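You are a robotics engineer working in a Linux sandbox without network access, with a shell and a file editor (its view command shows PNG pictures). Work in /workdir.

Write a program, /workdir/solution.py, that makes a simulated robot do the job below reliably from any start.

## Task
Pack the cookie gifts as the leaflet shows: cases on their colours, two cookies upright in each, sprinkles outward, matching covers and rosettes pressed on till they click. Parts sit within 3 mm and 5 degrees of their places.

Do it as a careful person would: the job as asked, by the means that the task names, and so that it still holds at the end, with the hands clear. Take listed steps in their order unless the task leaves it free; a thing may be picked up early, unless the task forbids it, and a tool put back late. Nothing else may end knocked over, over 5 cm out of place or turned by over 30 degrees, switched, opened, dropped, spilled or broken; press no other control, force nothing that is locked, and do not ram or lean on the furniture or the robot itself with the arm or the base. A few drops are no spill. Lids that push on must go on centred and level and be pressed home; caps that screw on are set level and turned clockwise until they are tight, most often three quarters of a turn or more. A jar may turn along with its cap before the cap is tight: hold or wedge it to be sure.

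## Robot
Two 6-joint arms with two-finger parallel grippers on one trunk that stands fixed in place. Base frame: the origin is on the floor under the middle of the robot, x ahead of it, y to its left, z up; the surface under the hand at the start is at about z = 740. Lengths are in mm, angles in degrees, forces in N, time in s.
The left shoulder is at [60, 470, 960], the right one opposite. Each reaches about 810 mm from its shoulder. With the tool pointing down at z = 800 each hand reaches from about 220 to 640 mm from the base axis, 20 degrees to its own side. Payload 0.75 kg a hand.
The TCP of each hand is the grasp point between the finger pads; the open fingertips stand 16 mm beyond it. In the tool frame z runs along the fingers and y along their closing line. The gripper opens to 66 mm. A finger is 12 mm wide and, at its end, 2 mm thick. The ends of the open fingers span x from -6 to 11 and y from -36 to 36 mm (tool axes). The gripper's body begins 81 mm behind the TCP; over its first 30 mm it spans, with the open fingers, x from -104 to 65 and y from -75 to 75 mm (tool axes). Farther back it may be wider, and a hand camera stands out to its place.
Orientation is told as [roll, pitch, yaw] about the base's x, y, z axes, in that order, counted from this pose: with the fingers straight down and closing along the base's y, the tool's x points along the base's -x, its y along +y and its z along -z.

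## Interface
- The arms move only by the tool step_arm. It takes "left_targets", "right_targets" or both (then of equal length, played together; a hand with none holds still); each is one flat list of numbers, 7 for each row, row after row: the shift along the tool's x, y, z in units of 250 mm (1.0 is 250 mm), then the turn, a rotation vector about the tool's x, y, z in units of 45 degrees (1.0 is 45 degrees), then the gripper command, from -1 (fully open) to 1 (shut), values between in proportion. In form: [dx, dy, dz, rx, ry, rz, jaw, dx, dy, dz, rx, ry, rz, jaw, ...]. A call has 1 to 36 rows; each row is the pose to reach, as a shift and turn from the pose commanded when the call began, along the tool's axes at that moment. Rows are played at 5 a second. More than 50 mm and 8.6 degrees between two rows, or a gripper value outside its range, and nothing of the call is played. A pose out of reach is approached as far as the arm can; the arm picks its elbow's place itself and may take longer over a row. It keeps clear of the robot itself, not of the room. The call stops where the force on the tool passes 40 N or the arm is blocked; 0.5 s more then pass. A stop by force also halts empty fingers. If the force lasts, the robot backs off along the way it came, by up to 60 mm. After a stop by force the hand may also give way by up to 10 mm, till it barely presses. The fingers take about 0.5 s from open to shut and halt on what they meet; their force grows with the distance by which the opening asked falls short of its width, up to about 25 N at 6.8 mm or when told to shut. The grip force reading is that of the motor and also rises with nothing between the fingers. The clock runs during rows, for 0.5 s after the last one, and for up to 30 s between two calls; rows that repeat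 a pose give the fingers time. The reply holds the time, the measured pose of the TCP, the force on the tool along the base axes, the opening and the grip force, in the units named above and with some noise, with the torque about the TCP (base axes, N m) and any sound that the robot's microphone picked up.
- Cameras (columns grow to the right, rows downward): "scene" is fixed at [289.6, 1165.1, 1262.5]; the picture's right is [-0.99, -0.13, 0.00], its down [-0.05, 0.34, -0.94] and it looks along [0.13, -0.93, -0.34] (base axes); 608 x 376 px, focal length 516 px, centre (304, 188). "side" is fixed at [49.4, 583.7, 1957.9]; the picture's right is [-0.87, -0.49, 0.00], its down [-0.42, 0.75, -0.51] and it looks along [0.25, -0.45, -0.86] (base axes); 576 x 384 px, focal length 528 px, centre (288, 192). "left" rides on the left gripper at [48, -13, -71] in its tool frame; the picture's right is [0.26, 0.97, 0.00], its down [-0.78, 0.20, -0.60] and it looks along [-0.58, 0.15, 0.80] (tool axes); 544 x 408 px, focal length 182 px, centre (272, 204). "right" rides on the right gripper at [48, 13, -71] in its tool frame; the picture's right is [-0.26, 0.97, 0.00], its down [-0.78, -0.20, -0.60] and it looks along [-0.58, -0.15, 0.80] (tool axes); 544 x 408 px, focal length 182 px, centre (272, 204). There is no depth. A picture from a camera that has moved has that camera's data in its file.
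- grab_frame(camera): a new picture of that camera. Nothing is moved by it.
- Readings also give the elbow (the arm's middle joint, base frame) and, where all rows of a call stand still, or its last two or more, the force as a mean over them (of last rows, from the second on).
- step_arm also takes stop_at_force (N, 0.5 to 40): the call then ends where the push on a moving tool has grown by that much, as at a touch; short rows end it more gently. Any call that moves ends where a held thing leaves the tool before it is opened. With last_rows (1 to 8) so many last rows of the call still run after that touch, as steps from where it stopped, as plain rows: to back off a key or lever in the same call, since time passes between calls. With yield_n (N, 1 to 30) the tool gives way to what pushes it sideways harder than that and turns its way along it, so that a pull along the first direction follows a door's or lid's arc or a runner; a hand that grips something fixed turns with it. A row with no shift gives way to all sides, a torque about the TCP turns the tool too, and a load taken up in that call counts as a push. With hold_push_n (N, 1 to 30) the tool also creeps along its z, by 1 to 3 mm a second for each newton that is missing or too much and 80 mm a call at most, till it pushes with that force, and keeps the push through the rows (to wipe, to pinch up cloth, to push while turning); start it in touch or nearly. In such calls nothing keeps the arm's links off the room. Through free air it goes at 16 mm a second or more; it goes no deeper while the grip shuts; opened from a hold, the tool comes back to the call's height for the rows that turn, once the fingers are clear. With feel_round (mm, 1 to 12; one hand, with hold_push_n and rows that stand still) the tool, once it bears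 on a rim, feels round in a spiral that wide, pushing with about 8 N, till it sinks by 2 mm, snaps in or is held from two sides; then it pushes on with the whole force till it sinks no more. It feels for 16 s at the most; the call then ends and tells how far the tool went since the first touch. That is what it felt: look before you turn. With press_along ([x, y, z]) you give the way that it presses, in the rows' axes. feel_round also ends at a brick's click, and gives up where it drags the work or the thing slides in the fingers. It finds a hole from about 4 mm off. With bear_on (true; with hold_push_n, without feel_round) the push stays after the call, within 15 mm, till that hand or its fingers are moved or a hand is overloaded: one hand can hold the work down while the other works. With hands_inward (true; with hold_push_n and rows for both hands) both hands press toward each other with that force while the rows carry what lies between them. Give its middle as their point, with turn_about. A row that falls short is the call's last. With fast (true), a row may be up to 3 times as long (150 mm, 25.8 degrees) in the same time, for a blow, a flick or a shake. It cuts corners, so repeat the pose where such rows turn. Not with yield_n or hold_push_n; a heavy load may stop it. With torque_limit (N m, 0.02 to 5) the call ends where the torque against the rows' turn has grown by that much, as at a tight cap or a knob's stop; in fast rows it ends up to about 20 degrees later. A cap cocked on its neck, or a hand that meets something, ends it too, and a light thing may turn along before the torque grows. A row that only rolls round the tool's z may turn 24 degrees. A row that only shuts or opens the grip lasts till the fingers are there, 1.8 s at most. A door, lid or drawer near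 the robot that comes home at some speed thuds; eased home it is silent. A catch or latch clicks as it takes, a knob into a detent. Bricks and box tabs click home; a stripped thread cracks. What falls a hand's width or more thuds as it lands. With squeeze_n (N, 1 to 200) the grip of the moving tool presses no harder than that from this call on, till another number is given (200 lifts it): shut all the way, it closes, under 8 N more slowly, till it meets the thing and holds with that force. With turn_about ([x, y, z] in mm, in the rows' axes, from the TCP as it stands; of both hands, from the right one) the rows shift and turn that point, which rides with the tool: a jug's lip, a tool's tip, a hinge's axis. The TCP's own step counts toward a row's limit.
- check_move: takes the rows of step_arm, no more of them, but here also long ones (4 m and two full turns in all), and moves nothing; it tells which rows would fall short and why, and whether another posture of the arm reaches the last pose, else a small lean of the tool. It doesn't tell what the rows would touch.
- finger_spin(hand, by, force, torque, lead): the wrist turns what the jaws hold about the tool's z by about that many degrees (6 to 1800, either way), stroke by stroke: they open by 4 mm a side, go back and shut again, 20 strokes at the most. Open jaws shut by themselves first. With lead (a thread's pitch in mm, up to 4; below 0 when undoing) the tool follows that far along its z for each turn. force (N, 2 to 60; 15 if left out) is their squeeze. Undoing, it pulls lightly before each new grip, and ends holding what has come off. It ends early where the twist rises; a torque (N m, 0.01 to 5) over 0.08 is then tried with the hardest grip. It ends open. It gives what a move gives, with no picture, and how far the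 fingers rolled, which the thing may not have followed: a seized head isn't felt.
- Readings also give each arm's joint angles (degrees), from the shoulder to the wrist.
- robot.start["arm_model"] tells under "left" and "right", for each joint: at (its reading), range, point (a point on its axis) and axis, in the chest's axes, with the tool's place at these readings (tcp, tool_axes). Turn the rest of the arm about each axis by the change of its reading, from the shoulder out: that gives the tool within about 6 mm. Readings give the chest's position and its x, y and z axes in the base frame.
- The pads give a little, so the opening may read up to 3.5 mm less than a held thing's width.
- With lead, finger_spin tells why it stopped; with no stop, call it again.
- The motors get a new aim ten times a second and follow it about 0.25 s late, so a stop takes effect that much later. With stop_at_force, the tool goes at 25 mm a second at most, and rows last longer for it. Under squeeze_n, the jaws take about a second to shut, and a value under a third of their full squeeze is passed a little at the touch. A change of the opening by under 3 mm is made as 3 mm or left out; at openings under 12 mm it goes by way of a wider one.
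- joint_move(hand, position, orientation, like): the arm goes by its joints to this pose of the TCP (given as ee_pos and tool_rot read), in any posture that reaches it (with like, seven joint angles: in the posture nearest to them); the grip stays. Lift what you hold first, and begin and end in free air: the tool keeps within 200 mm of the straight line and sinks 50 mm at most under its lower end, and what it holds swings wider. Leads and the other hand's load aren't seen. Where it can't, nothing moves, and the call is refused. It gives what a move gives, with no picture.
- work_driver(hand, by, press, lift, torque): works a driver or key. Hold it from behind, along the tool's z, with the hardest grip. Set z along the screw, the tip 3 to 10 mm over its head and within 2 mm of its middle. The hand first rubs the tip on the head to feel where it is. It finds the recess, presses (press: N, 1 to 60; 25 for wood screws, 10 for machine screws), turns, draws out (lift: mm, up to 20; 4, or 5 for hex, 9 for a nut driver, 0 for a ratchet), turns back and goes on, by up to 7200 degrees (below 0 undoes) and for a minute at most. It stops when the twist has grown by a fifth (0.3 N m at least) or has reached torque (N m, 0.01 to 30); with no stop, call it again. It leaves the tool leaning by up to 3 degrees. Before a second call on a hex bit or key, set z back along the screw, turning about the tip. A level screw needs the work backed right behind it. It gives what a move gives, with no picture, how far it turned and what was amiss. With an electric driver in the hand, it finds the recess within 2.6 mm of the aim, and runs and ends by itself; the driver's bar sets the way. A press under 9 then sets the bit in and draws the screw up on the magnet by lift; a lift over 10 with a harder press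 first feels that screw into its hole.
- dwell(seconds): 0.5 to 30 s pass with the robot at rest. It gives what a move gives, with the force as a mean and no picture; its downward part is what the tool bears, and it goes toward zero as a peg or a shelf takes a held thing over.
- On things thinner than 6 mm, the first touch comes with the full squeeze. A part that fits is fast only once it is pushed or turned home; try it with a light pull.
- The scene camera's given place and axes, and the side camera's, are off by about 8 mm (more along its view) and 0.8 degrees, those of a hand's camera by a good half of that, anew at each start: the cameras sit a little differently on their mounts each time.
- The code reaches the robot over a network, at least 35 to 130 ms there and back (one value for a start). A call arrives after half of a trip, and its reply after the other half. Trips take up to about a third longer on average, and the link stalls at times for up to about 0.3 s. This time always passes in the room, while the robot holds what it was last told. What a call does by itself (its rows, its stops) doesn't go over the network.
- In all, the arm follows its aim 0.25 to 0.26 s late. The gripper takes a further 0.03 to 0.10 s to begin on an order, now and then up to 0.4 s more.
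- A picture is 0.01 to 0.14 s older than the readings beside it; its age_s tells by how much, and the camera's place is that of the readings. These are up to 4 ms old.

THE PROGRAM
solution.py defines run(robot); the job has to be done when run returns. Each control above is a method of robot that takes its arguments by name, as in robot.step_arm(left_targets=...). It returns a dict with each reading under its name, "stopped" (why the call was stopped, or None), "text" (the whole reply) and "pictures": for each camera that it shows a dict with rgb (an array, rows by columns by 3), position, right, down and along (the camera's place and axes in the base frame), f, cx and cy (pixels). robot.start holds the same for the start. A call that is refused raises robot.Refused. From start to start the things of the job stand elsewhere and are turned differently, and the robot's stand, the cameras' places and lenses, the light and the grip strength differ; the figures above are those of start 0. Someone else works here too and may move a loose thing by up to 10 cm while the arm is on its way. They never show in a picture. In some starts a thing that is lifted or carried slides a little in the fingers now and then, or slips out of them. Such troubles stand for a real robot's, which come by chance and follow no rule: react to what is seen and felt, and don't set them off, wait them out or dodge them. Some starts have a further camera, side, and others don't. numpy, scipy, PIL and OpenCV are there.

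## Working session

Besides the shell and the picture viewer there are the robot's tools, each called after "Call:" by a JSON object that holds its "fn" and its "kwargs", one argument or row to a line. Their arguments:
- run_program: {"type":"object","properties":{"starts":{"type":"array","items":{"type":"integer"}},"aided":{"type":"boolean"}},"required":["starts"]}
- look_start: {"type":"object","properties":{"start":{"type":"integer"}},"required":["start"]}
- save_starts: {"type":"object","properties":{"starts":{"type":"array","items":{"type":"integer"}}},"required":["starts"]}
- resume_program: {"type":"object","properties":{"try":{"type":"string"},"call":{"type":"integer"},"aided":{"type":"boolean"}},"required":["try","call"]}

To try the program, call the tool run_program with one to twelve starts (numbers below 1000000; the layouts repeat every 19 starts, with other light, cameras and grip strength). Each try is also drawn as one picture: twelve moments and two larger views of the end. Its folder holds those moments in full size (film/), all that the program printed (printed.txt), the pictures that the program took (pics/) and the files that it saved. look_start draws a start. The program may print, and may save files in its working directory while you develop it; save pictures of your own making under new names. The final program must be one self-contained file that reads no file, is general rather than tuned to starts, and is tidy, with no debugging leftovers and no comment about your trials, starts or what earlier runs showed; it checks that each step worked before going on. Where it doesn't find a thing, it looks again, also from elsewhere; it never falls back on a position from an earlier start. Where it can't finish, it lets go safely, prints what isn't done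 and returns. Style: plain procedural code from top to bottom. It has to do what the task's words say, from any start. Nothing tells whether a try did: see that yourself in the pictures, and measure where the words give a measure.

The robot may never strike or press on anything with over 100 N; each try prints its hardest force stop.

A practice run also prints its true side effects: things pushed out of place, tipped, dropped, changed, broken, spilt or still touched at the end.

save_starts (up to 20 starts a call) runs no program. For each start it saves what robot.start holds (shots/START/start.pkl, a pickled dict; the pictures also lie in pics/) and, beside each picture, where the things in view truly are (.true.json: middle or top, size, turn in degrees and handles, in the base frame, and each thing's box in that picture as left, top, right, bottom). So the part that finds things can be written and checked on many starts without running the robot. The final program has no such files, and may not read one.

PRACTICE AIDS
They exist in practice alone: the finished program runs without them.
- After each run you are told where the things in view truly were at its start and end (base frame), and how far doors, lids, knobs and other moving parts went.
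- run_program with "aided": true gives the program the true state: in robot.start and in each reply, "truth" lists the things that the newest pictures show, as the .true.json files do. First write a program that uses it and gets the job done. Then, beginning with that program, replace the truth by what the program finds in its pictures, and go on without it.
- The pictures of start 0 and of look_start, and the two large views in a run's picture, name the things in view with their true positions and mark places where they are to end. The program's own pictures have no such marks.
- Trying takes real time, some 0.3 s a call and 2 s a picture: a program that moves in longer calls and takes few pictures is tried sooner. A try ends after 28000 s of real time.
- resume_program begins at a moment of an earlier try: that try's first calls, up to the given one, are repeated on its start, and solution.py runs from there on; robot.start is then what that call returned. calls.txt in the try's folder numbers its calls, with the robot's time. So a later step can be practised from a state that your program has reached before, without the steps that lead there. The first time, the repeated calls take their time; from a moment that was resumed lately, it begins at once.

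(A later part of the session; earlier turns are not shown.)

```bash
cd /workdir && cat src/f_scene.py src/g_motion.py src/h_survey.py
```

```text
# ---------------------------------------------------------------- the scene

THINGS = {}
FLAT, ANY_WAY = [0, 1, 2, 5], [0, 1, 2, 3, 4, 5]    # the directions in which a fit may move a thing
LOOSE = ("case", "cover", "rosette", "disc")


def add_thing(name, kind, form, place, colour=None, base=None):
    THINGS[name] = dict(name=name, kind=kind, colour=colour, shape=form, pose=place, base=base, free=FLAT, sure=True)
    return THINGS[name]


def of_kind(*kinds):
    return [t for t in THINGS.values() if t["kind"] in kinds]


def family(thing):
    """The thing and all that sits in it or on it."""
    return [thing] + [u for t in THINGS.values() if t["base"] == thing["name"] for u in family(t)]


def others(*things):
    return [t for t in THINGS.values() if t["kind"] != "board" and all(t["name"] != u["name"] for u in things)]


def load_of(hand):
    return next((t for t in THINGS.values() if "held" in t and t["hand"] == hand), None)


def relocate(thing, place):
    change = place @ inv(thing["pose"])
    for member in family(thing):
        member["pose"] = twist(untwist(change @ member["pose"]))


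def assembly(thing):
    """One shape for the thing's whole family."""
    parts = [(t["shape"], inv(thing["pose"]) @ t["pose"]) for t in family(thing)]
    form = dict(thing["shape"], patches=[], points=np.concatenate([carry(T, f["points"]) for f, T in parts]),
                contrast=np.concatenate([f["contrast"] for f, _ in parts]),
                solids=np.concatenate([f["solids"] @ inv(T) for f, T in parts]))
    for key in ("along", "inward"):
        form[key] = np.concatenate([f[key] @ T[:3, :3].T for f, T in parts])
    for k, (part, T) in enumerate(parts):
        for colour, z, x, y in part["patches"]:
            spot = carry(T, (x, y, z))
            spots_above = [carry(inv(U), spot) for _, U in parts[k + 1:]]
            if not any(np.all(abs(s[:2]) < f["high"][:2] + 2) for s, (f, _) in zip(spots_above, parts[k + 1:])):
                form["patches"].append((colour, round(spot[2]), *spot[:2]))
    return form


def footprint(thing, place):
    return carry(place, box(*(2 * thing["shape"]["high"][:2]), 0, 0))


def on_board(thing, place, margin=0.0):
    spots = carry(inv(THINGS["board"]["pose"]), footprint(thing, place))[:, :2]
    return bool(np.all(abs(spots) < np.array(BOARD_SIZE) / 2 - margin))


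def resting(thing, place):
    """The ways (pose, free directions) in which a thing may lie there: flat, or tipped over the board's edge."""
    flat, board = level(*place[:2, 3], BOARD_Z, yaw_of(place)), THINGS["board"]["pose"]
    local = carry(inv(board), flat[:3, 3])[:2]
    axis = np.argmax(abs(local) - np.array(BOARD_SIZE) / 2)
    beyond, outward = abs(local[axis]) - BOARD_SIZE[axis] / 2, board[:3, axis] * np.sign(local[axis])
    if beyond < -8 or thing["kind"] not in LOOSE:
        return [(flat, FLAT)]
    extent = max((footprint(thing, flat) - flat[:3, 3]) @ outward) if thing["kind"] != "rosette" else 15.0
    hinge = shift(*(flat[:3, 3] - beyond * outward))
    angle = np.degrees(np.arctan2(BOARD_Z - TABLE_Z, max(extent + beyond, 15)))
    ways = [(flat, FLAT)] * int(beyond < 8)
    ways += [(hinge @ pose(turn=np.cross((0, 0, angle), outward)) @ inv(hinge) @ flat, ANY_WAY)] * int(beyond < extent + 6)
    return ways + [(shift(z=TABLE_Z - BOARD_Z) @ flat, ANY_WAY)] * int(beyond > extent - 6)


def best_fit(views, thing, starts, **how):
    """The best of the fits that begin at these (pose, free directions), scored by edges and colours together."""
    form, rest = assembly(thing), others(*family(thing))
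    fits = [dict(pose=thing["pose"], free=thing["free"], share=0, colour=0, seen=0, score=0)]
    for start, free in starts:
        fit = refine(views, dict(shape=form, pose=start, free=free), rest, **how)
        fit.update(free=free, colour=colour_share(views, form, fit["pose"], rest))
        fit["score"] = (fit["share"] + fit["colour"]) * min(1, fit["seen"] / (20 * len(views))) ** 0.5
        fits.append(fit)
    return max(fits, key=lambda f: f["score"])


def convincing(fit):
    return fit["score"] > 1.05 and fit["share"] > 0.42


def thorough_fit(views, thing, starts):
    """The best fit; where that is a poor one, fits that begin all round it have their chance as well."""
    fit = best_fit(views, thing, starts)
    if fit["share"] < 0.6:
        ring = [spin(z=way) @ shift(4.5) @ spin(z=-way) for way in range(0, 360, 60)]
        starts = [(fit["pose"] @ step @ spin(z=turn), fit["free"]) for step in ring for turn in start_turns(thing)]
        fit = max(fit, best_fit(views, thing, starts), key=lambda f: f["score"])
    return fit


def start_turns(thing):
    return (0, 15, -15) if thing["kind"] == "rosette" else (0,)


def unclaimed(places, thing):
    """Those of the places at which nothing else is known to be."""
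    known = [t for t in others(*family(thing)) if t["sure"] and "held" not in t]
    middle = (0, 0, min(thing["shape"]["high"][2] / 2, 8))
    return [place for place in places if distance_to(carry(place, [middle]), known) > 0.6 * middle[2]]


def candidates(views, thing, centre, half, count):
    """Where near the centre the thing may lie, as (pose, free directions)."""
    form = assembly(thing)
    places = unclaimed(likely_places(views, form, centre, half, turned_round(form, BOARD_Z), count + 8), thing)
    return [way for place in places[:count] for turn in start_turns(thing)
            for way in resting(thing, place @ spin(z=turn))]


def accept(thing, fit):
    """Takes over a fit, if it is convincing; the thing's frame stays turned as it was, as far as it can."""
    say('fit', thing['name'], *((untwist(inv(thing['pose'])@fit['pose']@spin(z=wrap(yaw_of(fit["pose"]) - yaw_of(thing["pose"]),thing['shape']['period'])-yaw_of(fit["pose"]) + yaw_of(thing["pose"]))).round(1), 'share %.2f col %.2f n %d'%(fit['share'],fit['colour'],fit['seen'])) if 'pose' in fit else ()), '' if convincing(fit) else 'BAD')  #dbg
    if not convincing(fit):
        return False
    turned = yaw_of(fit["pose"]) - yaw_of(thing["pose"])
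    relocate(thing, fit["pose"] @ spin(z=wrap(turned, thing["shape"]["period"]) - turned))
    thing.update(free=fit["free"], sure=True)
    return True


def root_of(thing):
    return root_of(THINGS[thing["base"]]) if thing["base"] else thing


def locate(views, thing, half=14):
    """Finds a thing that stands on the table, at most half away from where it was."""
    near = candidates(views, thing, thing["pose"][:2, 3], (half, half), 2 if half < 30 else 4)
    return accept(thing, thorough_fit(views, thing, [(thing["pose"], thing["free"])] + near))


def locate_fallen(views, thing, half):
    """Finds a thing that may have fallen from where it was, and may lean on something."""
    form, centre = thing["shape"], thing["pose"][:2, 3]
    flat = thorough_fit(views, thing, candidates(views, thing, centre, (half, half), 3))
    places = [shift(z=-fall) @ thing["pose"] for fall in range(0, 50, 8)]
    for tilt in range(0, 91 if thing["kind"] == "disc" else 55, 18):
        places += unclaimed(likely_places(views, form, centre, (half, half), tipped(form, tilt), 8), thing)[:2]
    fit = best_fit(views, thing, [(place, ANY_WAY) for place in places], spread=(8, 8, 8, 12, 12, 12))
    for _ in range(2):
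        nudges = [(fit["pose"] @ twist(step), ANY_WAY) for step in np.r_[np.eye(6), -np.eye(6)] * (3, 3, 4, 9, 9, 9)]
        fit = max(fit, best_fit(views, thing, nudges, reach=4), key=lambda f: f["score"])
    say('fallen', 'flat %.2f any %.2f' % (flat['score'], fit['score']), 'tilt %.0f' % tilt_of(fit['pose']), fit['pose'][:3, 3].round())  #dbg
    return accept(thing, fit if fit["score"] > flat["score"] + 0.08 else flat)


def locate_part(views, thing):
    """Finds any thing near where it was: a cookie by its rack, a gift by itself, as it has play in the stand."""
    root = root_of(thing)
    if root is thing or root["kind"] != "stand":
        return locate(views, root)
    case = next(t for t in of_kind("case") if any(u is thing for u in family(t)))
    before = case["pose"]
    near = likely_places(views, assembly(case), before[:2, 3], (9, 9), turned_round(case["shape"], before[2, 3]), 1)[0]
    if not accept(case, best_fit(views, case, [(before, FLAT), (near, FLAT)], reach=4)):
        return locate(views, root)
    moved = shift(*(case["pose"] - before)[:3, 3])
    relocate(case, inv(moved) @ case["pose"])
    relocate(root, moved @ root["pose"])
    return True


def sprinkles_side(view, cookie):
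    """Above zero where more pink specks show on the cookie's +y side than on the other."""
    r, g, b = cv2.split(view["image"])
    specks = ramp((b - g) / (r + 20), -0.03, 0.06) * ramp(r, 50, 90)
    counts = []
    for side in (1, -1):
        grid = np.stack(np.meshgrid(np.arange(-20, 21, 0.5), side * np.arange(3.5, 7, 0.5), (34, 40, 46)), -1)
        points = carry(inv(view_camera(view)) @ cookie["pose"], grid.reshape(-1, 3))
        counts.append(sample(specks, project(view, points)[None]).mean())
    say('sprinkles', np.round(counts,3))  #dbg
    return counts[0] - counts[1]


# ---------------------------------------------------------------- moving clear of things

HIGH_Z = 880.0                                      # an empty hand at this height passes over everything


def box_points(low, high, spacing):
    """Points on the surface of a box."""
    axes = [np.linspace(a, b, int((b - a) / spacing) + 2) for a, b in zip(low, high)]
    points = np.stack(np.meshgrid(*axes), -1).reshape(-1, 3)
    return points[np.any((points == low) | (points == high), 1)]


def finger_points(width):
    depths = np.array([0, 4, 8, 13, 19, 26, 34, 44, 56, 70, 83])[:, None, None] / 83
    rings = FINGER_HULL[:4] * (1 - depths) + FINGER_HULL[4:8] * depths
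    points = np.concatenate([rings, (rings + rings[:, [1, 3, 0, 2]]) / 2]).reshape(-1, 3) + (0, width / 2, 0)
    return np.concatenate([points, points * (1, -1, 1)])


HAND_BODY = np.concatenate([box_points((-104, -75, -111), (65, 75, -81), 18),
                            box_points((30, -35, -100), (68, 35, -58), 18),
                            box_points((-104, -75, -200), (75, 75, -112), 40)])


def bulk(thing):
    return box_points(thing["shape"]["low"], thing["shape"]["high"], 12)


def distance_to(points, things):
    """How near the points come to any of the things."""
    least = 1000.0
    for thing in things:
        local = carry(inv(thing["pose"]), points)
        local = local[norm(local - np.clip(local, thing["shape"]["low"], thing["shape"]["high"])) < 50]
        if len(local):
            solids = thing["shape"]["solids"]
            least = min(least, (solids[..., :3] @ local.T + solids[..., 3:]).max(1).min())
    return least


def room_for_body(T):
    """How far the gripper's body stays from the board, the things and the leaflet behind the board."""
    points = carry(T, HAND_BODY)
    x, y, z = carry(inv(THINGS["board"]["pose"]), points).T
    leaflet = np.maximum(BOARD_SIZE[0] / 2 + 60 + 0.45 * z - x, abs(y) - 260)
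    return min(z.min(), leaflet.min(), distance_to(points, others()))


def room_for_hand(T, width, obstacles):
    return min(distance_to(carry(T, finger_points(width)), obstacles), room_for_body(T) - 8)


def leaning(x, y, z, yaw, lean=0.0, toward=0.0):
    """A tool pose whose fingers point down and by lean toward the given bearing."""
    return pose((x, y, z), carry(spin(z=toward), (0, -lean, 0))) @ spin(z=yaw) @ DOWN


def raised(hand, T, z):
    """The pose at no less than this height, drawn toward the shoulder as far as the arm's reach demands."""
    T = shift(z=max(z - T[2, 3], 0)) @ T
    d = wrist_of(T) - SHOULDER[hand]
    excess = norm(d[:2]) - np.sqrt(REACH ** 2 - d[2] ** 2)
    return shift(*(-max(excess, 0) * unit(d[:2]))) @ T


def park(hand):
    load = load_of(hand)
    travel(hand, leaning(260, SIDE[hand] * 490, 860 if load else 1000, 0), load)


def passes(hand, goals, load):
    """Whether hand and load clear everything between the first of these poses and the last."""
    points = np.concatenate([finger_points(ARM[hand]["width"]), carry(load["held"], bulk(load))])
    start, end = (inverse(hand, T) - ARM[hand]["offset"] for T in goals)
    for q in [start] + path_to(hand, start, end, 15):
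        T = forward(hand, q + ARM[hand]["offset"])
        spots = carry(T, points)
        if spots[:, 2].min() < BOARD_Z + 12 or distance_to(spots, others(load)) < 12 or room_for_body(T) < 15:
            return False
    return True


def travel(hand, goal, load=None):
    """Moves to a pose over everything, once the other hand is away. A load is carried as low as may be."""
    other = HANDS[1 - HANDS.index(hand)]
    if SIDE[other] * tool_pose(other)[1, 3] < 400 and SIDE[hand] * goal[1, 3] < 400:
        park(other)
    ends = tool_pose(hand), goal
    far, turned = apart(*ends)
    if far < 25 and turned < 15:
        return move(hand, goal, stride=12)
    z = HIGH_Z
    if load:
        z = next((z for z in np.arange(min(T[2, 3] for T in ends), 940, 10)
                  if passes(hand, [raised(hand, T, z) for T in ends], load)), 940)
    return move(hand, *[raised(hand, T, z) for T in ends if T[2, 3] < z - 2], goal, stride=28 if load else 38)


# ---------------------------------------------------------------- choosing how to take a thing

# The height of the fingertips over a thing's underside, the opening on the way there, and its width.
GRIP_Z = {"case": 11.5, "cookie": 39.0, "cover": 20.0, "rosette": 7.0, "stand": 13.0}
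OPENING = {"case": 66.0, "cookie": 20.0, "cover": 66.0, "rosette": 52.0, "stand": 38.0}
WIDTH = {"case": 50.8, "cookie": 8.3, "cover": 51.2, "rosette": 34.0, "stand": 18.5}
STEP_BACK = 55.0                                    # from a grasp to where the hand looks at it


def grasp_at(z, turn, lean, roll=0.0, x=0.0, y=0.0):
    """The tool in a thing's frame: turned about the vertical, leaning about its closing line, rolled across it."""
    rise = 6.5 * abs(np.sin(np.radians(lean))) + 22 * abs(np.sin(np.radians(roll)))
    return shift(x, y, z + rise) @ spin(z=turn) @ spin(x=roll) @ spin(y=lean) @ DOWN @ inv(TIPS)


def true_grasps(kind):
    """Grasps with the pads flat on the thing, and what each costs."""
    turns = range(0, 360, 45 if kind == "rosette" else 180)
    return [(abs(lean), grasp_at(GRIP_Z[kind], turn, lean)) for turn in turns for lean in range(-28, 29, 4)]


def rough_grasps(kind):
    """Grasps that reach farther; the thing turns to the pads as they close."""
    if kind == "rosette":
        return [(abs(lean), grasp_at(GRIP_Z[kind], turn, lean))
                for turn in range(0, 360, 15) for lean in range(-44, 45, 4)]
    low, most = (5, 8) if kind == "case" else (16, 26)
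    return [(abs(lean) + 1.2 * abs(skew) + 2 * abs(roll) + 0.5 * abs(x),
             grasp_at(low, turn + skew, lean, roll, x, 0.08 * roll * np.cos(np.radians(turn))))
            for turn in (0, 180) for skew in (0, -9, 9, -18, 18) for roll in (0, -8, 8, -14, 14, -20, 20, -26, 26)
            for x in (0, -14, 14) for lean in range(-48, 49, 6) if abs(roll) <= most and abs(skew) + abs(roll) < 27]


def effort(hand, T):
    """What it costs to work at a pose and a step back from it: the straighter the arm, the less exact it is."""
    if not (reachable(hand, T) and reachable(hand, T @ shift(z=-STEP_BACK))):
        return np.inf
    return 0.6 * max(norm(wrist_of(T) - SHOULDER[hand]) - 560, 0)


def plan_placing(thing, place, targets):
    """The cheapest way (cost, hand, grasp, target) to take a thing from a place straight to one of the targets."""
    ways = []
    for hand in HANDS:
        for cost, grasp in true_grasps(thing["kind"]):
            cost += effort(hand, place @ grasp)
            for target in targets if cost < np.inf else ():
                roll = inverse(hand, place @ grasp)[5] - inverse(hand, target @ grasp)[5]
                ways.append((cost + effort(hand, target @ grasp) + 0.02 * abs(roll), hand, grasp, target))
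    obstacles = [t for t in others(thing) if t["name"] != thing["base"]]
    for cost, hand, grasp, target in sorted((w for w in ways if w[0] < np.inf), key=lambda w: w[0])[:80]:
        if room_for_hand(place @ grasp, OPENING[thing["kind"]], obstacles) > 3 and room_for_body(target @ grasp) > 6:
            return cost, hand, grasp, target
    return np.inf, None, None, None


def free_spots(thing, keep_clear):
    """Level poses on the board with some room around them, and how much; the nearest first."""
    board, around, spots = THINGS["board"]["pose"], others(thing), []
    for x, y in itertools.product(np.arange(-125, 60, 15), np.arange(-400, 401, 20)):
        spot = carry(board, (x, y, 0))
        spots.append((norm(spot[:2] - thing["pose"][:2, 3]) + 0.5 * x, tuple(spot)))
    for _, spot in sorted(spots):
        if distance_to(np.add([spot], (0, 0, 8)), around + keep_clear) > 30:
            for turn in (0,) if thing["kind"] == "rosette" else (0, 30, -30, 60, -60, 90):
                place = level(*spot, yaw_of(thing["pose"]) + turn)
                if on_board(thing, place, 3):
                    points = carry(place, bulk(thing))
                    yield place, min(distance_to(points, around), distance_to(points, keep_clear) - 12)


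def squared(thing, held):
    """The thing's pose in the tool's frame once it has turned and moved to lie flat between the pads."""
    middle = carry(held, (0, 0, GRIP_Z[thing["kind"]]))
    turn = np.cross(held[:3, 1], (0, np.sign(held[1, 1]), 0)) * (thing["kind"] != "rosette")
    return pose(middle * (1, 0, 1), unit(turn) * np.degrees(np.arcsin(norm(turn)))) @ shift(*-middle) @ held


def plan_fetching(thing, targets, keep_clear):
    """A way (hand, grasp, spot) to take a thing to a free spot from which it can go straight to a target."""
    opening, ways = OPENING[thing["kind"]], []
    for hand in HANDS:
        costs = [(cost + effort(hand, thing["pose"] @ grasp), grasp) for cost, grasp in rough_grasps(thing["kind"])]
        grasps = (way for way in sorted(costs, key=lambda way: way[0])
                  if way[0] < np.inf and room_for_hand(thing["pose"] @ way[1], opening, others(thing)) > 2)
        ways += [(cost, hand, grasp) for cost, grasp in itertools.islice(grasps, 4)]
    ways.sort(key=lambda way: way[0])
    spots = list(free_spots(thing, keep_clear))
    for limit, gap, goals in ((20, 24, targets), (35, 16, targets), (50, 12, targets), (1000, 12, [])):
        for spot in (place for place, room in spots if room > gap):
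            for cost, hand, grasp in ways:
                T = spot @ inv(squared(thing, inv(grasp)))
                if cost - ways[0][0] + effort(hand, T) < limit and room_for_hand(T, opening, others(thing)) > 5:
                    if not goals or plan_placing(thing, spot, goals)[0] < limit + 10:
                        return hand, grasp, spot
                    break
    raise Trouble(f"there is no way to fetch the {thing['name']}")


# ---------------------------------------------------------------- looking for things

# Where the left hand looks from: position, yaw, lean and the way it leans. The right hand mirrors it.
SURVEY = ((430, 200, 990, 60, 10, 0), (330, 330, 1000, 0, -10, 0), (540, 420, 1000, 0, 12, 0),
          (440, 120, 1010, 0, 3, -40), (540, 100, 960, -85, 20, -40), (400, 60, 980, -120, 5, -50))


def survey(lift=0.0):
    """Views of the whole table from both hands."""
    views = []
    for hand in HANDS:
        s = SIDE[hand]
        if load_of(hand):
            continue
        set_jaw(hand, OPEN)
        for x, y, z, yaw, lean, toward in SURVEY:
            travel(hand, raised(hand, leaning(x, s * y, z + lift, s * yaw, lean, s * toward), 0))
            views.append(look(hand))
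    return views


def calibrate(views):
    """Calibrates cameras, arms and colours on the fingers and the board."""
    own = {hand: [view for view in views if view["hand"] == hand] for hand in HANDS}
    for hand in HANDS:
        calibrate_mount(hand, own[hand])
    board = add_thing("board", "board", board_shape(), level(450, 20, BOARD_Z, 0))
    for radii in ((90, 90, 60, 60, 40, 40, 25, 15), (15, 8, 4, 2.5)):
        calibrate_arms(views, [board], radii, (40, 80, 0.01, 0, 0, 2))
    for hand in HANDS:
        gain = BOARD_COLOUR / np.median([board_colour(view, board) for view in own[hand]], 0)
        ARM[hand]["gain"] = ARM[hand]["gain"] * gain
        for view in own[hand]:
            view["image"] *= gain.astype(np.float32)


def fit_anywhere(views, thing):
    return thorough_fit(views, thing, candidates(views, thing, THINGS["board"]["pose"][:2, 3], (260, 560), 3))


def find_anywhere(views, *things):
    """Finds things on the whole table. Of two that look alike, the one that fits better is placed first."""
    for thing in things:
        thing["sure"] = False
    for thing in sorted(things, key=lambda t: -fit_anywhere(views, t)["score"]) if len(things) > 1 else things:
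        accept(thing, fit_anywhere(views, thing))
    return all(thing["sure"] for thing in things)


def find_all(views):
    """Finds all things of the job; for what does not show, the hands look again from other heights."""
    lifts = [-60, 40]

    def find(kind, *entries):
        things = [add_thing(name, kind, form, np.eye(4), colour) for name, form, colour in entries]
        while not find_anywhere(views, *things):
            if not lifts:
                raise Trouble(f"a {kind} is not to be found")
            views.extend(survey(lifts.pop(0)))
        return things[0]

    find("stand", ("stand", stand_shape(), None))
    racks = [find("rack", (f"rack {k}", rack_shape(), None)) for k in (1, 2)]
    find("case", *((colour + " case", case_shape(colour), colour) for colour in COLOURS))
    calibrate_arms(views, list(THINGS.values()), (8, 5, 3, 2.5, 2.5), (10, 10, 0.01, 3, 3, 5))
    for k, (rack, seat) in enumerate(itertools.product(racks, RACK_SEATS)):
        facing = rack["pose"] @ spin(z=180 * (rack["pose"][0, 1] > 0))
        add_thing(f"cookie {k + 1}", "cookie", cookie_shape(), facing @ seat, base=rack["name"])
    find("cover", *((colour + " cover", cover_shape(colour), colour) for colour in COLOURS))
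    for k in (1, 2, 3):
        find("rosette", (f"rosette {k}", rosette_shape(), None))


def look_over(spot, height, yaw):
    """A view of a spot from the nearer free hand, well above it."""
    hand = min(HANDS, key=lambda h: (bool(load_of(h)), -SIDE[h] * spot[1]))
    toward = np.degrees(np.arctan2(*(spot[:2] - SHOULDER[hand][:2])[::-1]))
    travel(hand, raised(hand, leaning(*spot[:2], BOARD_Z + height, toward + yaw, 5, toward), 0))
    return look(hand)


def search(thing, views=()):
    """Looks for a thing that is not where it was: nearby first, then over the whole table."""
    views = list(views)
    if views and locate(views, thing, 130):
        return
    spot = thing["pose"][:3, 3]
    if locate([look_over(spot, 190, yaw) for yaw in (-50, 50)], thing, 170):
        return
    if not find_anywhere(survey(), thing) and not find_anywhere(survey(-60), thing):
        raise Trouble(f"the {thing['name']} is not to be found")
```

```bash
cd /workdir && cat src/i_handling.py
```

```text
# ---------------------------------------------------------------- taking and placing things

COOKIE_JAW = 6.9                                    # holds a cookie with a quarter of the force that breaks it
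# Heights over its seat: a held thing clears the gifts beside it, and it is about to touch the seat's rim.
CLEAR_Z = {"case": 40.0, "cookie": 64.0, "cover": 64.0, "rosette": 40.0}
ENTRY_Z = {"case": 12.0, "cookie": 25.0, "cover": 12.0, "rosette": 9.0}
RELEASE = {"case": 66.0, "cookie": 14.0, "cover": 66.0, "rosette": 46.0, "stand": 38.0}
PUSH_AT = {"cover": (COVER_TOP, 24.0), "rosette": (15.0, 0.0)}      # height of its top, opening of the fingers
LEAST_WIDTH = {"case": 39.0, "cookie": 7.4, "cover": 41.0, "rosette": 27.0, "stand": 14.0}
SQUEEZE = {"case": 13.0, "cover": 17.0, "rosette": 22.0, "stand": 25.0}    # newtons
HELD_SPREAD = {"case": (3, 0.3, 3, 0.15, 4, 0.4), "cookie": (3, 0.01, 0.01, 0.01, 1.5, 0.01),
               "cover": (3, 0.3, 3, 0.15, 4, 0.4), "rosette": (3, 0.6, 3, 0.7, 0.7, 0.7)}
PADS_GIVE = 1.0


def approach(hand, thing, grasp):
    """Brings the open fingers round a thing, looking at it on the way."""
    planned = thing["pose"]
    if thing["kind"] == "cookie":
        set_jaw(hand, 0, squeeze_n=200)             # the gripper counts its steps from here
    set_jaw(hand, OPENING[thing["kind"]])
    travel(hand, planned @ grasp @ shift(z=-STEP_BACK))
    for back in (26, 0):
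        view = look(hand)
        if not locate_part([view], thing):
            search(root_of(thing), [view])
        far, turned = apart(planned, thing["pose"])
        if far > 12 or turned > 25:
            raise Trouble(f"the {thing['name']} has moved")
        if thing["kind"] == "cookie" and sprinkles_side(view, thing) < -0.03:
            thing["pose"] = thing["pose"] @ spin(z=180)
            raise Trouble(f"the {thing['name']} faces the other way")
        goal = thing["pose"] @ grasp @ shift(z=-back)
        if back:
            move(hand, goal, stride=12)
        else:
            e = settle(hand, goal, TIPS[:3, 3], 1.0)
            say('at grasp', e)  #dbg


def close_on(hand, thing):
    if thing["kind"] == "cookie":
        set_jaw(hand, COOKIE_JAW)
    else:
        set_jaw(hand, 0, squeeze_n=SQUEEZE[thing["kind"]])
    say('closed', ARM[hand]['width'], ARM[hand]['grip'])  #dbg
    if not holds(hand, thing):
        raise Trouble(f"the fingers missed the {thing['name']}")


def holds(hand, thing):
    return LEAST_WIDTH[thing["kind"]] < ARM[hand]["width"] < WIDTH[thing["kind"]] + 4


def squeezed(thing, width):
    """The thing's shape in the grip: cases and covers give across their width."""
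    form = thing["shape"]
    if thing["kind"] not in ("case", "cover"):
        return form
    by_lip = thing["kind"] == "case" and width < CASE_LIP[1]
    scale = min((width + PADS_GIVE) / (CASE_LIP[1] if by_lip else WIDTH[thing["kind"]]), 1)
    return dict(form, points=form["points"] * (1, scale, 1), solids=form["solids"] / (1, scale, 1, 1))


def slips(thing, tool):
    """Other poses that a held thing may have slid or swung to."""
    place, grip = thing["pose"], carry(tool, TIPS[:3, 3])
    if thing["kind"] == "cookie":
        return [place @ shift(x) for x in (-2.5, 2.5)]
    return [pose(grip - (0, 0, slid), swung * tool[:3, 1]) @ shift(*-grip) @ place
            for slid in (0, 4, 8, -4) for swung in ((0,) if thing["kind"] == "rosette" else (0, -9, 9))]


def find_held(hand, thing):
    """Looks at how the thing sits in the fingers, where it can only slide and swing. Returns the view."""
    if not holds(hand, thing):
        raise Trouble(f"the {thing['name']} is no longer in the fingers")
    view = look(hand)
    thing["pose"] = view_tool(view) @ squared(thing, thing["held"])
    if thing["kind"] == "cookie":
        form = cookie_end_shape(np.sign((inv(thing["pose"]) @ view_camera(view))[0, 3]))
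    else:
        form = squeezed(thing, ARM[hand]["width"])
    model, how = dict(thing, shape=form), dict(reach=4.5, spread=HELD_SPREAD[thing["kind"]])
    fit = best_fit([view], model, [(thing["pose"], ANY_WAY)], **how)
    if fit["share"] < 0.65:
        restarts = [(place, ANY_WAY) for place in slips(thing, view_tool(view))]
        fit = max(fit, best_fit([view], model, restarts, **how), key=lambda f: f["share"] - 0.08 * (f is not fit))
    say('held', untwist(inv(thing['pose'])@fit['pose']).round(1), 'share %.2f col %.2f n %d'%(fit['share'],fit['colour'],fit['seen']), 'w', ARM[hand]['width'])  #dbg
    thing["doubts"] = thing["doubts"] + 1 if fit["share"] < 0.45 else 0
    if not thing["doubts"]:
        thing.update(pose=fit["pose"], held=inv(view_tool(view)) @ fit["pose"])
    return view


def pick(hand, thing, grasp):
    approach(hand, thing, grasp)
    close_on(hand, thing)
    ROBOT["heard"] = ""
    thing.update(held=squared(thing, inv(tool_pose(hand)) @ thing["pose"]), base=None, hand=hand, doubts=0)
    move(hand, raised(hand, tool_pose(hand), tool_pose(hand)[2, 3] + 30), stride=8)
    find_held(hand, thing)


def let_go(hand, thing, opening):
    """Opens the fingers, draws them back and returns a view of the thing."""
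    if thing["kind"] not in ("case", "cookie"):
        relax(hand)
    relocate(thing, tool_pose(hand) @ thing.pop("held"))
    set_jaw(hand, opening)
    for _ in range(3):
        if ARM[hand]["width"] < opening - 5:        # the fingertips are caught beside the thing
            say('CAUGHT', ARM[hand]['width'])  #dbg
            set_jaw(hand, ARM[hand]["width"] - 4)
            move(hand, shift(z=3) @ tool_pose(hand), stride=3, free=False)
            set_jaw(hand, opening)
    move(hand, tool_pose(hand) @ shift(z=-STEP_BACK), stride=12)
    return look(hand)


def set_down(hand, thing, spot):
    travel(hand, shift(z=18) @ spot @ inv(thing["held"]), thing)
    find_held(hand, thing)
    move(hand, shift(z=-0.5) @ spot @ inv(thing["held"]), stride=5, free=False)
    view = let_go(hand, thing, RELEASE[thing["kind"]])
    thing.update(pose=level(*thing["pose"][:2, 3], BOARD_Z, yaw_of(thing["pose"])), free=FLAT)
    if not locate([view], thing):
        search(thing, [view])


def fetch(thing, targets, keep_clear):
    hand, grasp, spot = plan_fetching(thing, targets, keep_clear)
    say('FETCH', thing['name'], hand, 'lean %.0f' % (180 - tilt_of(grasp)), spot[:2, 3], round(yaw_of(spot)))  #dbg
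    pick(hand, thing, grasp)
    set_down(hand, thing, spot)


def lookouts(hand, thing, base, seat):
    """Tool poses beside and over the seat; first those from which the held thing hides the least of the base."""
    target, view, ways = base["pose"] @ seat, look(hand), []
    form = assembly(base)
    near = norm(form["points"][:, :2] - seat[:2, 3]) < 60
    for x, y in itertools.product((0, -25, 25, -50, 50), (0, -60, 60)):
        place = target @ shift(x, y, CLEAR_Z[thing["kind"]])
        T = place @ inv(thing["held"])
        if reachable(hand, T) and room_for_body(T) > 8 and distance_to(carry(place, bulk(thing)), others(thing)) > 7:
            view["q"] = inverse(hand, T) - ARM[hand]["offset"]
            solids = blockers(view, others(thing, *family(base)) + [dict(thing, pose=place)])
            seen = near[outline(view, form, inv(view_camera(view)) @ base["pose"], solids)[0]].sum()
            ways.append((0.3 * np.hypot(x, y) + effort(hand, T @ shift(z=STEP_BACK / 2)) - seen, len(ways), T))
    say('lookouts', len(ways), [round(-w[0]) for w in sorted(ways)[:3] if w[0] < 1e9])  #dbg
    return [T for _, _, T in sorted(ways)]


def off_seat(hand, thing, base, seat):
    """How the held thing lies from its seat, both seen in one picture."""
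    view = find_held(hand, thing)
    fitted = THINGS[base["base"]] if base["kind"] == "cover" else base
    before = untwist(inv(base["pose"] @ seat) @ thing["pose"]).round(1)  #dbg
    accept(fitted, best_fit([view], fitted, [(fitted["pose"], FLAT)], reach=2, spread=(0.3, 0.3, 0.3, 0, 0, 0.15)))
    say('  OFF', before, untwist(inv(base["pose"] @ seat) @ thing["pose"]).round(1)); truth(thing, base)  #dbg
    return untwist(inv(base["pose"] @ seat) @ thing["pose"])


def line_up(hand, thing, base, seat):
    """Holds the thing just over the rim of its seat. Tells whether that worked."""
    for _ in range(4):
        goal = shift(z=ENTRY_Z[thing["kind"]]) @ base["pose"] @ seat @ inv(thing["held"])
        e = settle(hand, goal, thing["held"][:3, 3])
        say('settled', e)  #dbg
        off = off_seat(hand, thing, base, seat)
        if thing["doubts"] > 1 and thing["kind"] != "cookie":
            raise Trouble(f"the {thing['name']} sits askew in the fingers")
        if norm(off[:2]) < 0.7 and abs(off[5]) < 1.2 and abs(off[4]) < 2:
            break
    return norm(off[:2]) < 2.5 and norm(off[3:]) < 4


def clicked():
    return "click" in ROBOT["heard"] or "snap" in ROBOT["heard"]


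def press_home(hand, goal):
    """Presses straight down, ever harder, until the catch clicks."""
    move(hand, goal, stride=4, free=False)
    aim = inverse(hand, ARM[hand]["aim"])
    levers = np.degrees(numeric_jacobian(lambda q: forward(hand, q)[2:3, 3], ARM[hand]["q"])[1][0]) / 1000
    for force in range(4, 33, 4):
        if clicked() or (force > 8 and tool_pose(hand)[2, 3] > goal[2, 3] + 6):
            break
        r = play(hand, [aim - SOFTNESS * levers * (force - 2), aim - SOFTNESS * levers * force])
        say('press', force, r[hand + '_ft_force'], (tool_pose(hand)[:3, 3] - goal[:3, 3]).round(1), ROBOT['heard'])  #dbg
    return clicked()


def lower(hand, thing, base, seat):
    """Lowers the held thing into its seat. Tells whether it went in."""
    kind = thing["kind"]
    goal = base["pose"] @ seat @ inv(thing["held"])
    move(hand, shift(z=CLEAR_Z[kind]) @ goal, shift(z=ENTRY_Z[kind] + 8) @ goal, stride=15)
    if not line_up(hand, thing, base, seat):
        return False
    goal = shift(*(base["pose"] @ seat - tool_pose(hand) @ thing["held"])[:3, 3]) @ tool_pose(hand)
    if kind in PUSH_AT and press_home(hand, goal):
        return True
    if kind not in PUSH_AT:
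        low = carry(inv(base["pose"]) @ goal, finger_points(ARM[hand]["width"]))[:, 2].min()
        spare = max(STAND_TOP + 0.5 - low, -0.5) if kind == "case" else -0.5
        say('spare', spare)  #dbg
        move(hand, shift(z=min(spare, 3)) @ goal, stride=4, free=False)
    off = off_seat(hand, thing, base, seat)
    return off[2] < 8 if kind == "cookie" else off[2] < 5.5 and abs(off[4]) < 5 and norm(off[:2]) < 3


def push_home(hand, thing):
    """Presses a cover or rosette that sits loose on its seat with the fingertips, from above."""
    height, opening = PUSH_AT[thing["kind"]]
    goals = [thing["pose"] @ level(0, 0, height, turn) @ spin(y=lean) @ shift(np.clip(-lean / 3, -6, 6)) @ DOWN @ inv(TIPS)
             for lean in sorted(range(-30, 31, 3), key=abs) for turn in (90, -90, 0, 180)]
    goal = next((T for T in goals if effort(hand, T) < 20 and room_for_body(T) > 6), None)
    if goal is not None:
        set_jaw(hand, opening)
        move(hand, shift(z=30) @ goal, stride=15)
        settle(hand, shift(z=5) @ goal, carry(inv(goal) @ thing["pose"], (0, 0, height)), 1.0)
        press_home(hand, goal)
        move(hand, shift(z=30) @ tool_pose(hand), stride=10, free=False)


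def leave_seated(hand, thing, base, seat):
    """Lets go of a thing in its seat, and checks that it stays there."""
    view = let_go(hand, thing, RELEASE[thing["kind"]])
    thing.update(pose=base["pose"] @ seat, base=base["name"], free=FLAT)
    fit = best_fit([view], thing, [(thing["pose"], ANY_WAY)], reach=4, spread=(3, 3, 3, 4, 4, 4))
    off = untwist(inv(thing["pose"]) @ fit["pose"])
    say('PLACED', thing['name'], off.round(1), 'share %.2f col %.2f n %d'%(fit['share'],fit['colour'],fit['seen'])); truth(thing, base)  #dbg
    locate_part([view], thing)
    if thing["kind"] in PUSH_AT and not clicked():
        push_home(hand, thing)
        if not clicked():
            thing["base"] = None
            raise Trouble(f"the {thing['name']} does not click")


def insert(hand, thing, base, seat):
    """Brings the held thing to its seat, with a few tries from different sides."""
    planned = base["pose"]
    for lookout in lookouts(hand, thing, base, seat)[:4]:
        travel(hand, lookout, thing)
        view = find_held(hand, thing)
        if not locate_part([view], base):
            search(root_of(base), [view])
        elif apart(planned, base["pose"])[0] < 25:
            if lower(hand, thing, base, seat):
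                return leave_seated(hand, thing, base, seat)
            say('NOT HOME'); truth(thing, base)  #dbg
            clear = (base["pose"] @ seat @ inv(thing["held"]))[2, 3] + CLEAR_Z[thing["kind"]]
            move(hand, raised(hand, tool_pose(hand), clear), stride=8, free=False)
        if apart(planned, base["pose"])[0] >= 25:
            raise Trouble(f"the {base['name']} has moved")
    raise Trouble(f"the {thing['name']} does not go into its place")


def deliver(thing, base, seats):
    """Brings a thing to one of the seats on its base, by way of a free spot if it lies awkwardly."""
    if not thing["sure"]:
        search(thing)
    targets = [base["pose"] @ seat for seat in seats]
    cost, hand, grasp, target = plan_placing(thing, thing["pose"], targets)
    if thing["kind"] in LOOSE and (cost > 45 or thing["free"] != FLAT):
        fetch(thing, targets, [])
        cost, hand, grasp, target = plan_placing(thing, thing["pose"], targets)
    if hand is None:
        raise Trouble(f"the {thing['name']} is out of reach")
    say('DELIVER', thing['name'], hand, 'lean %.0f cost %.0f' % (180 - tilt_of(grasp), cost))  #dbg
    seat = inv(base["pose"]) @ target
    pick(hand, thing, grasp)
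    insert(hand, thing, base, seat)


def put_away(hand, thing):
    """Frees the hand of what it holds: a cookie goes back into a rack, anything else onto a free spot."""
    if thing["kind"] == "cookie":
        seats = [(rack, seat @ spin(z=turn)) for rack in of_kind("rack") for seat in RACK_SEATS for turn in (0, 180)
                 if all(apart(rack["pose"] @ seat, t["pose"])[0] > 10 for t in family(rack)[1:])]
        rack, seat = min(seats, key=lambda s: effort(hand, s[0]["pose"] @ s[1] @ inv(thing["held"])))
        return insert(hand, thing, rack, seat)
    for spot, room in free_spots(thing, []):
        T = spot @ inv(thing["held"])
        if room > 15 and effort(hand, T) < 20 and room_for_hand(T, OPENING[thing["kind"]], others(thing)) > 5:
            return set_down(hand, thing, spot)
    raise Trouble(f"there is no room for the {thing['name']}")


def recover():
    """Gets both hands empty and up after a step went wrong."""
    for hand in HANDS:
        thing = load_of(hand)
        if thing and thing["kind"] == "stand":
            let_go(hand, thing, OPEN if of_kind("case")[0]["base"] else RELEASE["stand"])
        elif thing and holds(hand, thing):
            put_away(hand, thing)
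        elif thing:
            thing.update(pose=tool_pose(hand) @ thing.pop("held"), sure=False)
            say('DROPPED', thing['name'], thing['pose'][:3, 3])  #dbg
        if tool_pose(hand)[2, 3] < HIGH_Z - 5:
            set_jaw(hand, max(ARM[hand]["jaw"], OPENING["cookie"]) if ARM[hand]["width"] < 20 else OPEN)
            move(hand, raised(hand, tool_pose(hand), HIGH_Z), stride=15)
```

```bash
cd /workdir && cat src/j_task.py; cat dev/rec.py dev/drop.py dev/x10.py dev/ed.py
```

```text
# ---------------------------------------------------------------- drawing the stand within reach of both hands

def crowding(route, thing):
    """By how much the stand, along this route, comes nearer to a thing than is safe."""
    body = box_points((-145, -42, 5), (145, 42, 15), 24)
    safe = min(18, distance_to(carry(route[0], body), [thing]) - 3)
    return max(safe - distance_to(np.concatenate([carry(T, body) for T in route]), [thing]), 0)


def in_the_way(route):
    return [t for t in of_kind(*LOOSE) if not t["base"] and crowding(route, t) > 0]


def stand_route(goal, slack):
    """Poses along which the stand slides to the goal (x, y, yaw), past the racks and past as much else as may be."""
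    stand, routes = THINGS["stand"], []
    start = np.r_[stand["pose"][:2, 3], yaw_of(stand["pose"])]
    end = np.r_[goal[:2], start[2] + wrap(goal[2] - start[2])]
    if norm((end - start)[:2]) < slack[0] and abs(end[2] - start[2]) < slack[1]:
        return []
    for along, aside, turned in itertools.product((0, 0.5, 1), (0, -45, 45, -90, 90), (0, 0.5, 1)):
        corner = start + (end - start) * (along, 0, turned) + (0, aside, 0)
        legs = [np.linspace(a, b, int(norm((b - a) * (1, 1, 2.5)) / 15) + 2)
                for a, b in ((start, corner), (corner, end))]
        route = [level(x, y, BOARD_Z, yaw) for x, y, yaw in np.concatenate([legs[0], legs[1][1:]])]
        cost = len(route) + 10 * sum(crowding(route, t) for t in of_kind("rack"))
        routes.append((cost + 15 * len(in_the_way(route)), len(routes), route))
    return min(routes)[2]


def handles():
    """Where the stand can be held, as (thing, grasp): by a wall between its empty pockets, else by a gift."""
    stand = THINGS["stand"]
    gifts = [t for t in family(stand) if t["kind"] == "cover"] or [t for t in family(stand) if t["kind"] == "case"]
    if gifts:
        return [(gift, grasp) for gift in gifts for _, grasp in true_grasps(gift["kind"])]
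    return [(stand, grasp_at(GRIP_Z["stand"], turn, lean, x=x))
            for x, turn, lean in itertools.product((-46, 46), (-90, 90), range(-30, 31, 5))]


def slide_stand(route):
    """Slides the stand along the route, as far as one hand can."""
    stand, ways = THINGS["stand"], []
    for hand, (handle, grasp) in itertools.product(HANDS, handles()):
        hold = inv(stand["pose"]) @ handle["pose"] @ grasp
        costs = np.array([effort(hand, T @ hold) for T in route] + [np.inf])
        count = int(np.argmax(costs > 18))
        cost = 180 - tilt_of(grasp) + 0.2 * abs(hold[0, 3]) + costs[:count].max(initial=0) - 100 * count
        ways.append((cost, len(ways), hand, handle, grasp, hold, count))
    for _, _, hand, handle, grasp, hold, count in sorted(ways):
        if count > 1 and all(room_for_body(T @ hold) > 8 for T in route[:count]):
            say('SLIDE', hand, handle['name'], 'lean %.0f' % (180 - tilt_of(grasp)), count, len(route))  #dbg
            approach(hand, handle, grasp)
            close_on(hand, handle)
            stand.update(held=inv(tool_pose(hand)) @ stand["pose"], hand=hand)
            path = [shift(z=stand["pose"][2, 3] - BOARD_Z - 2) @ T @ inv(stand["held"]) for T in route[1:count]]
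            move(hand, *path, stride=20, free=False)
            lag = untwist(inv(tool_pose(hand)) @ path[-1])  #dbg
            r = move(hand, shift(*(path[-1] - tool_pose(hand))[:2, 3]) @ path[-1], stride=20, free=False)
            say('lag', lag.round(1))  #dbg
            say('slid', r[hand + '_ft_force'], untwist(inv(route[count - 1]) @ tool_pose(hand) @ stand['held']).round(1)); truth(handle, stand)  #dbg
            view = let_go(hand, stand, RELEASE[handle["kind"]])
            relocate(stand, level(*stand["pose"][:2, 3], BOARD_Z, yaw_of(stand["pose"])))
            return locate([view], stand) or search(stand, [view])
    raise Trouble("the stand is out of reach")


def move_stand(goal, slack):
    """Slides the stand to within slack (mm, degrees) of the goal, after taking aside what lies in its way."""
    for _ in range(12):
        route = stand_route(goal, slack)
        if not route:
            return
        blocking = in_the_way(route)
        say('ROUTE', len(route), [t['name'] for t in blocking])  #dbg
        if blocking:
            thing = min(blocking, key=lambda t: t["pose"][0, 3])
            targets = [route[-1] @ seat for seat in case_seats(thing["colour"])] if thing["kind"] == "case" else []
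            fetch(thing, targets, [dict(THINGS["stand"], pose=T) for T in route])
        else:
            slide_stand(route)
    raise Trouble("the stand does not come along")


def bring_stand():
    """Draws the stand to the middle of the board's front, where both hands reach all pockets."""
    yaw = yaw_of(THINGS["stand"]["pose"])
    move_stand(np.array([THINGS["board"]["pose"][0, 3] - BOARD_SIZE[0] / 2 + 50, 0, yaw + wrap(90 - yaw, 180)]), (22, 9))


# ---------------------------------------------------------------- the job

def case_seats(colour):
    return [shift(POCKET_X[colour], 0, POCKET_FLOOR) @ spin(z=turn) for turn in (0, 180)]


def put_case(colour):
    deliver(THINGS[colour + " case"], THINGS["stand"], case_seats(colour))


def put_cookie(colour):
    """Takes the cookie that is easiest to reach to an empty slot, its sprinkles toward the case's wall."""
    case = THINGS[colour + " case"]
    seats = [spin(z=turn) @ shift(0, SLOT_Y, SLOT_FLOOR) for turn in (0, 180)]
    seats = [s for s in seats if all(apart(case["pose"] @ s, t["pose"])[0] > 10 for t in family(case))]
    targets = [case["pose"] @ seat for seat in seats]
    spare = [t for t in of_kind("cookie") if root_of(t)["kind"] != "stand"]

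    def cost(cookie):
        left = len(family(root_of(cookie))) if colour == "red" else 0
        return plan_placing(cookie, cookie["pose"], targets)[0] - 30 * left

    deliver(min(spare, key=cost), case, seats)


def put_cover(colour):
    deliver(THINGS[colour + " cover"], THINGS[colour + " case"], [pose((0, 0, CASE_LEDGE), (0, 0, t)) for t in (0, 180)])


def put_rosette(colour):
    cover = THINGS[colour + " cover"]
    seats = [pose((0, 0, COVER_TOP), (0, 0, turn)) for turn in range(0, 360, 45)]
    targets = [cover["pose"] @ seat for seat in seats]
    spare = [t for t in of_kind("rosette") if not t["base"]]
    deliver(min(spare, key=lambda t: plan_placing(t, t["pose"], targets)[0]), cover, seats)


def persist(step, *arguments):
    """Carries out a step, with new tries when it goes wrong. Tells whether it got done."""
    for attempt in range(6):
        try:
            if attempt:
                recover()
            step(*arguments)
            return True
        except (Trouble, ROBOT["link"].Refused) as trouble:
            reason = trouble
            say('TROUBLE', trouble, ROBOT['heard']); print(trouble)  #dbg
    print("Gave up:", reason)
    return False


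def pack(put, colour):
    bring_stand()
    put(colour)


def work(first=0, last=99):  #dbg
    stand = THINGS["stand"]
    WORK.setdefault('home', np.r_[stand["pose"][:2, 3], yaw_of(stand["pose"])])
    colours = ["pink", "teal", "red"]
    for k, (put, colour) in list(enumerate(itertools.product((put_case, put_cookie, put_cookie, put_cover, put_rosette), colours)))[first:last]:
        say('=====', k, put.__name__, colour); snap(k)  #dbg
        if not persist(pack, put, colour):
            return
    if last > 15:
        say('===== 15'); snap(15)
        persist(move_stand, WORK['home'], (30, 18))


WORK = {}


def run(robot):
    start_arms(robot)
    views = survey()
    calibrate(views)
    find_all(views)
    work()
    for hand in HANDS:
        park(hand)


# ======== development wrapper
import pickle as _pk, copy as _cp, time as _tm, builtins as _bi, traceback as _tb
_LOG=[]; _SNAP={}; _TXT=[]
def say(*a): _TXT.append('[%d] '%len(_LOG)+' '.join(str(x) for x in a))
class _Rec:
    def __init__(s,r): s._r=r; s.start=r.start; s.Refused=r.Refused
    def __getattr__(s,n):
        def f(**kw):
            try: r=getattr(s._r,n)(**kw)
            except s.Refused as e:
                _LOG.append((n,kw,{'refused':str(e)})); raise
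            d={k:v for k,v in r.items() if k!='pictures'}; d['pictures']={c:{k:v for k,v in p.items() if k!='rgb'} for c,p in r.get('pictures',{}).items()}
            _LOG.append((n,kw,d))
            if 'truth' in r: ROBOT['truth']=r['truth']
            return r
        return f
def snap(tag):
    _SNAP[len(_LOG)]=(tag,_pk.dumps({k:globals()[k] for k in STATE_NAMES if k in globals()}))
STATE_NAMES=['ARM','THINGS','WORK']
_main=run; _FITS=[]; _look=look; _best=best_fit
def look(h): v=_look(h); v['n']=len(_LOG); v['width']=ARM[h]['width']; return v
def best_fit(views,thing,starts,**k):
    f=_best(views,thing,starts,**k); v=views[-1]
    if len(views)==1 and 'pose' in f: _FITS.append(dict(n=v['n'],name=thing['name'],kind=thing['kind'],colour=thing['colour'],held='held' in thing,base=thing['base'],pose=f['pose'],start=thing['pose'],score=f['score'],
        view=dict(hand=v['hand'],q=v['q'],width=v['width'],camera=view_camera(v),tool=view_tool(v),gain=ARM[v['hand']]['gain']),things={t['name']:(t['pose'],t['base']) for t in THINGS.values()}))
    return f
def reshape(t): t['shape']=globals()[t['kind']+'_shape'](*([t['colour']] if t['colour'] else []))
def run(robot):
    np.set_printoptions(precision=2,suppress=True,linewidth=200)
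    ROBOT['truth']=robot.start.get('truth')
    try: _main(_Rec(robot))
    except Exception: print(_tb.format_exc()[-900:])
    finally:
        st={k:v for k,v in robot.start.items() if k!='pictures'}; st['pictures']={c:{k:v for k,v in p.items() if k!='rgb'} for c,p in robot.start.get('pictures',{}).items()}
        _pk.dump(dict(start=st,log=_LOG,snap=_SNAP,fits=_FITS),open('log.pkl','wb')); open('say.txt','w').write('\n'.join(_TXT)+'\n')
def truth(thing, base):
    if not ROBOT.get('truth'): return
    def one(t):
        ts=[u for u in ROBOT['truth'] if t['kind'] in u['name'].split()[-1] and (t['colour'] or '') in u['name']]
        return min(ts,key=lambda u:norm(np.array(u['centre'][:2])-t['pose'][:2,3])) if ts else None
    a,b=one(thing),one(base)
    if a and b: say('     true', carry(inv(level(*b['centre'],b['yaw'])),a['centre']).round(1), 'yaw %.1f tilt %s'%(wrap(a['yaw']-b['yaw'],180),a['tilt']))

# ======== deliberate drops
import random as _rnd
DROPS=dict(p=0.4,done=set(),kinds=('case','cookie','cover','rosette'),most=99,log=[])
_play=play
def play(hand,aims,**o):
    t=load_of(hand)
    if not(t and t['kind'] in DROPS['kinds'] and t['name'] not in DROPS['done'] and len(DROPS['done'])<DROPS['most'] and len(aims)>4 and holds(hand,t)
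           and _rnd.random()<DROPS['p']*min(len(aims),18)/18): return _play(hand,aims,**o)
    k=_rnd.randrange(3,len(aims)); arm=ARM[hand]
    if forward(hand,aims[k]+arm['offset'])[2,3]<tool_pose(hand)[2,3]-25 and _rnd.random()<.5: return _play(hand,aims,**o)
    DROPS['done'].add(t['name']); link=ROBOT['link']; wide=min(arm['width']+9,66)
    class L:
        def step_arm(s,**kw):
            key=hand+'_targets'; rows=np.reshape(kw[key],(-1,7)); rows[max(len(rows)-3,1):,6]=1-2*wide/OPEN
            return link.step_arm(**{**kw,key:rows.ravel().tolist()})
        def __getattr__(s,n): return getattr(link,n)
    ROBOT['link']=L()
    try: _play(hand,aims[:min(k+2,34)],**o)
    finally: ROBOT['link']=link
    at=tool_pose(hand)@t['held']
    if tool_pose(hand)[2,3]-16<at[2,3]+GRIP_Z[t['kind']]+1 : pass
    set_jaw(hand,arm['jaw']); set_jaw(hand,arm['jaw'])
    say('DROP',t['name'],at[:3,3].round(),ROBOT['heard'],'w',arm['width']); DROPS['log'].append(t['name'])
    raise Trouble('the held thing left the tool')

def inspect():
    for hand in HANDS:
        t=load_of(hand)
        if t and not holds(hand,t):
            recover(); P=t['pose']; us=[]; say('INSPECT',t['name']); snap('drop '+t['name'])
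            for yaw in (-60,0,60):
                look_over(P[:3,3],170,yaw); us+=[u for u in ROBOT['truth'] if u['name'].split()[-1]==t['kind'] and (t['colour'] or '') in u['name']]
            rest=[o for o in of_kind(t['kind']) if o is not t and not t['colour']]
            us=[u for u in us if all(norm(carry(o['pose'],(0,0,o['shape']['high'][2]/2))-u['centre'])>11 for o in rest)]
            if us:
                u=min(us,key=lambda u:norm(u['centre']-P[:3,3])); s=carry(inv(THINGS['stand']['pose']),u['centre'])
                msg='%s from h %.0f: moved %.0f z %.0f tilt %s stand %s %s'%(t['name'],P[2,3]-748,norm(u['centre'][:2]-P[:2,3]),u['centre'][2]-748,u['tilt'],s[:2].round(),ROBOT['heard'])
                say('LANDED',msg,u['centre'],u['yaw']); print(msg)
                if t['kind']!='cookie' and u['tilt']<3 and abs(u['centre'][2]-748-t['shape']['high'][2]/2)<3: return True
            else: print(t['name'],'not seen')
            if us and u['centre'][2]>740: THINGS['junk '+t['name']]=dict(t,name='junk '+t['name'],kind='junk',sure=True,pose=level(*u['centre'][:2],max(748,u['centre'][2]-20),u['yaw']))
            del THINGS[t['name']]; return False
    return True
def persist(step,*a):
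    for attempt in range(4):
        try:
            if attempt:
                if not inspect(): return True
                recover()
            step(*a); return True
        except (Trouble,ROBOT['link'].Refused) as e:
            say('TROUBLE',e,ROBOT['heard'])
            if 'left the tool' not in str(e): print(e)
        except (KeyError,ValueError) as e: say('SKIP',repr(e)); return True
    return True
def run(robot):
    _rnd.seed(int(robot.start['left_ee_pos'][0]*1000+robot.start['right_ee_pos'][1]*10))
    start_arms(robot); views=survey(); calibrate(views); find_all(views)
    DROPS['p']=0.3; work(0,15)
def sub(p,*pairs):
    p='/workdir/src/'+[f for f in __import__('os').listdir('/workdir/src') if f.startswith(p)][0]; s=open(p).read()
    for a,b in zip(pairs[::2],pairs[1::2]):
        assert s.count(a)==1,(p,a,s.count(a)); s=s.replace(a,b)
    open(p,'w').write(s)
def cut(p,a,b,new):
    p='/workdir/src/'+[f for f in __import__('os').listdir('/workdir/src') if f.startswith(p)][0]
    s=open(p).read(); i=s.index(a); j=s.index(b,i) if b else len(s); open(p,'w').write(s[:i]+new+s[j:])
```

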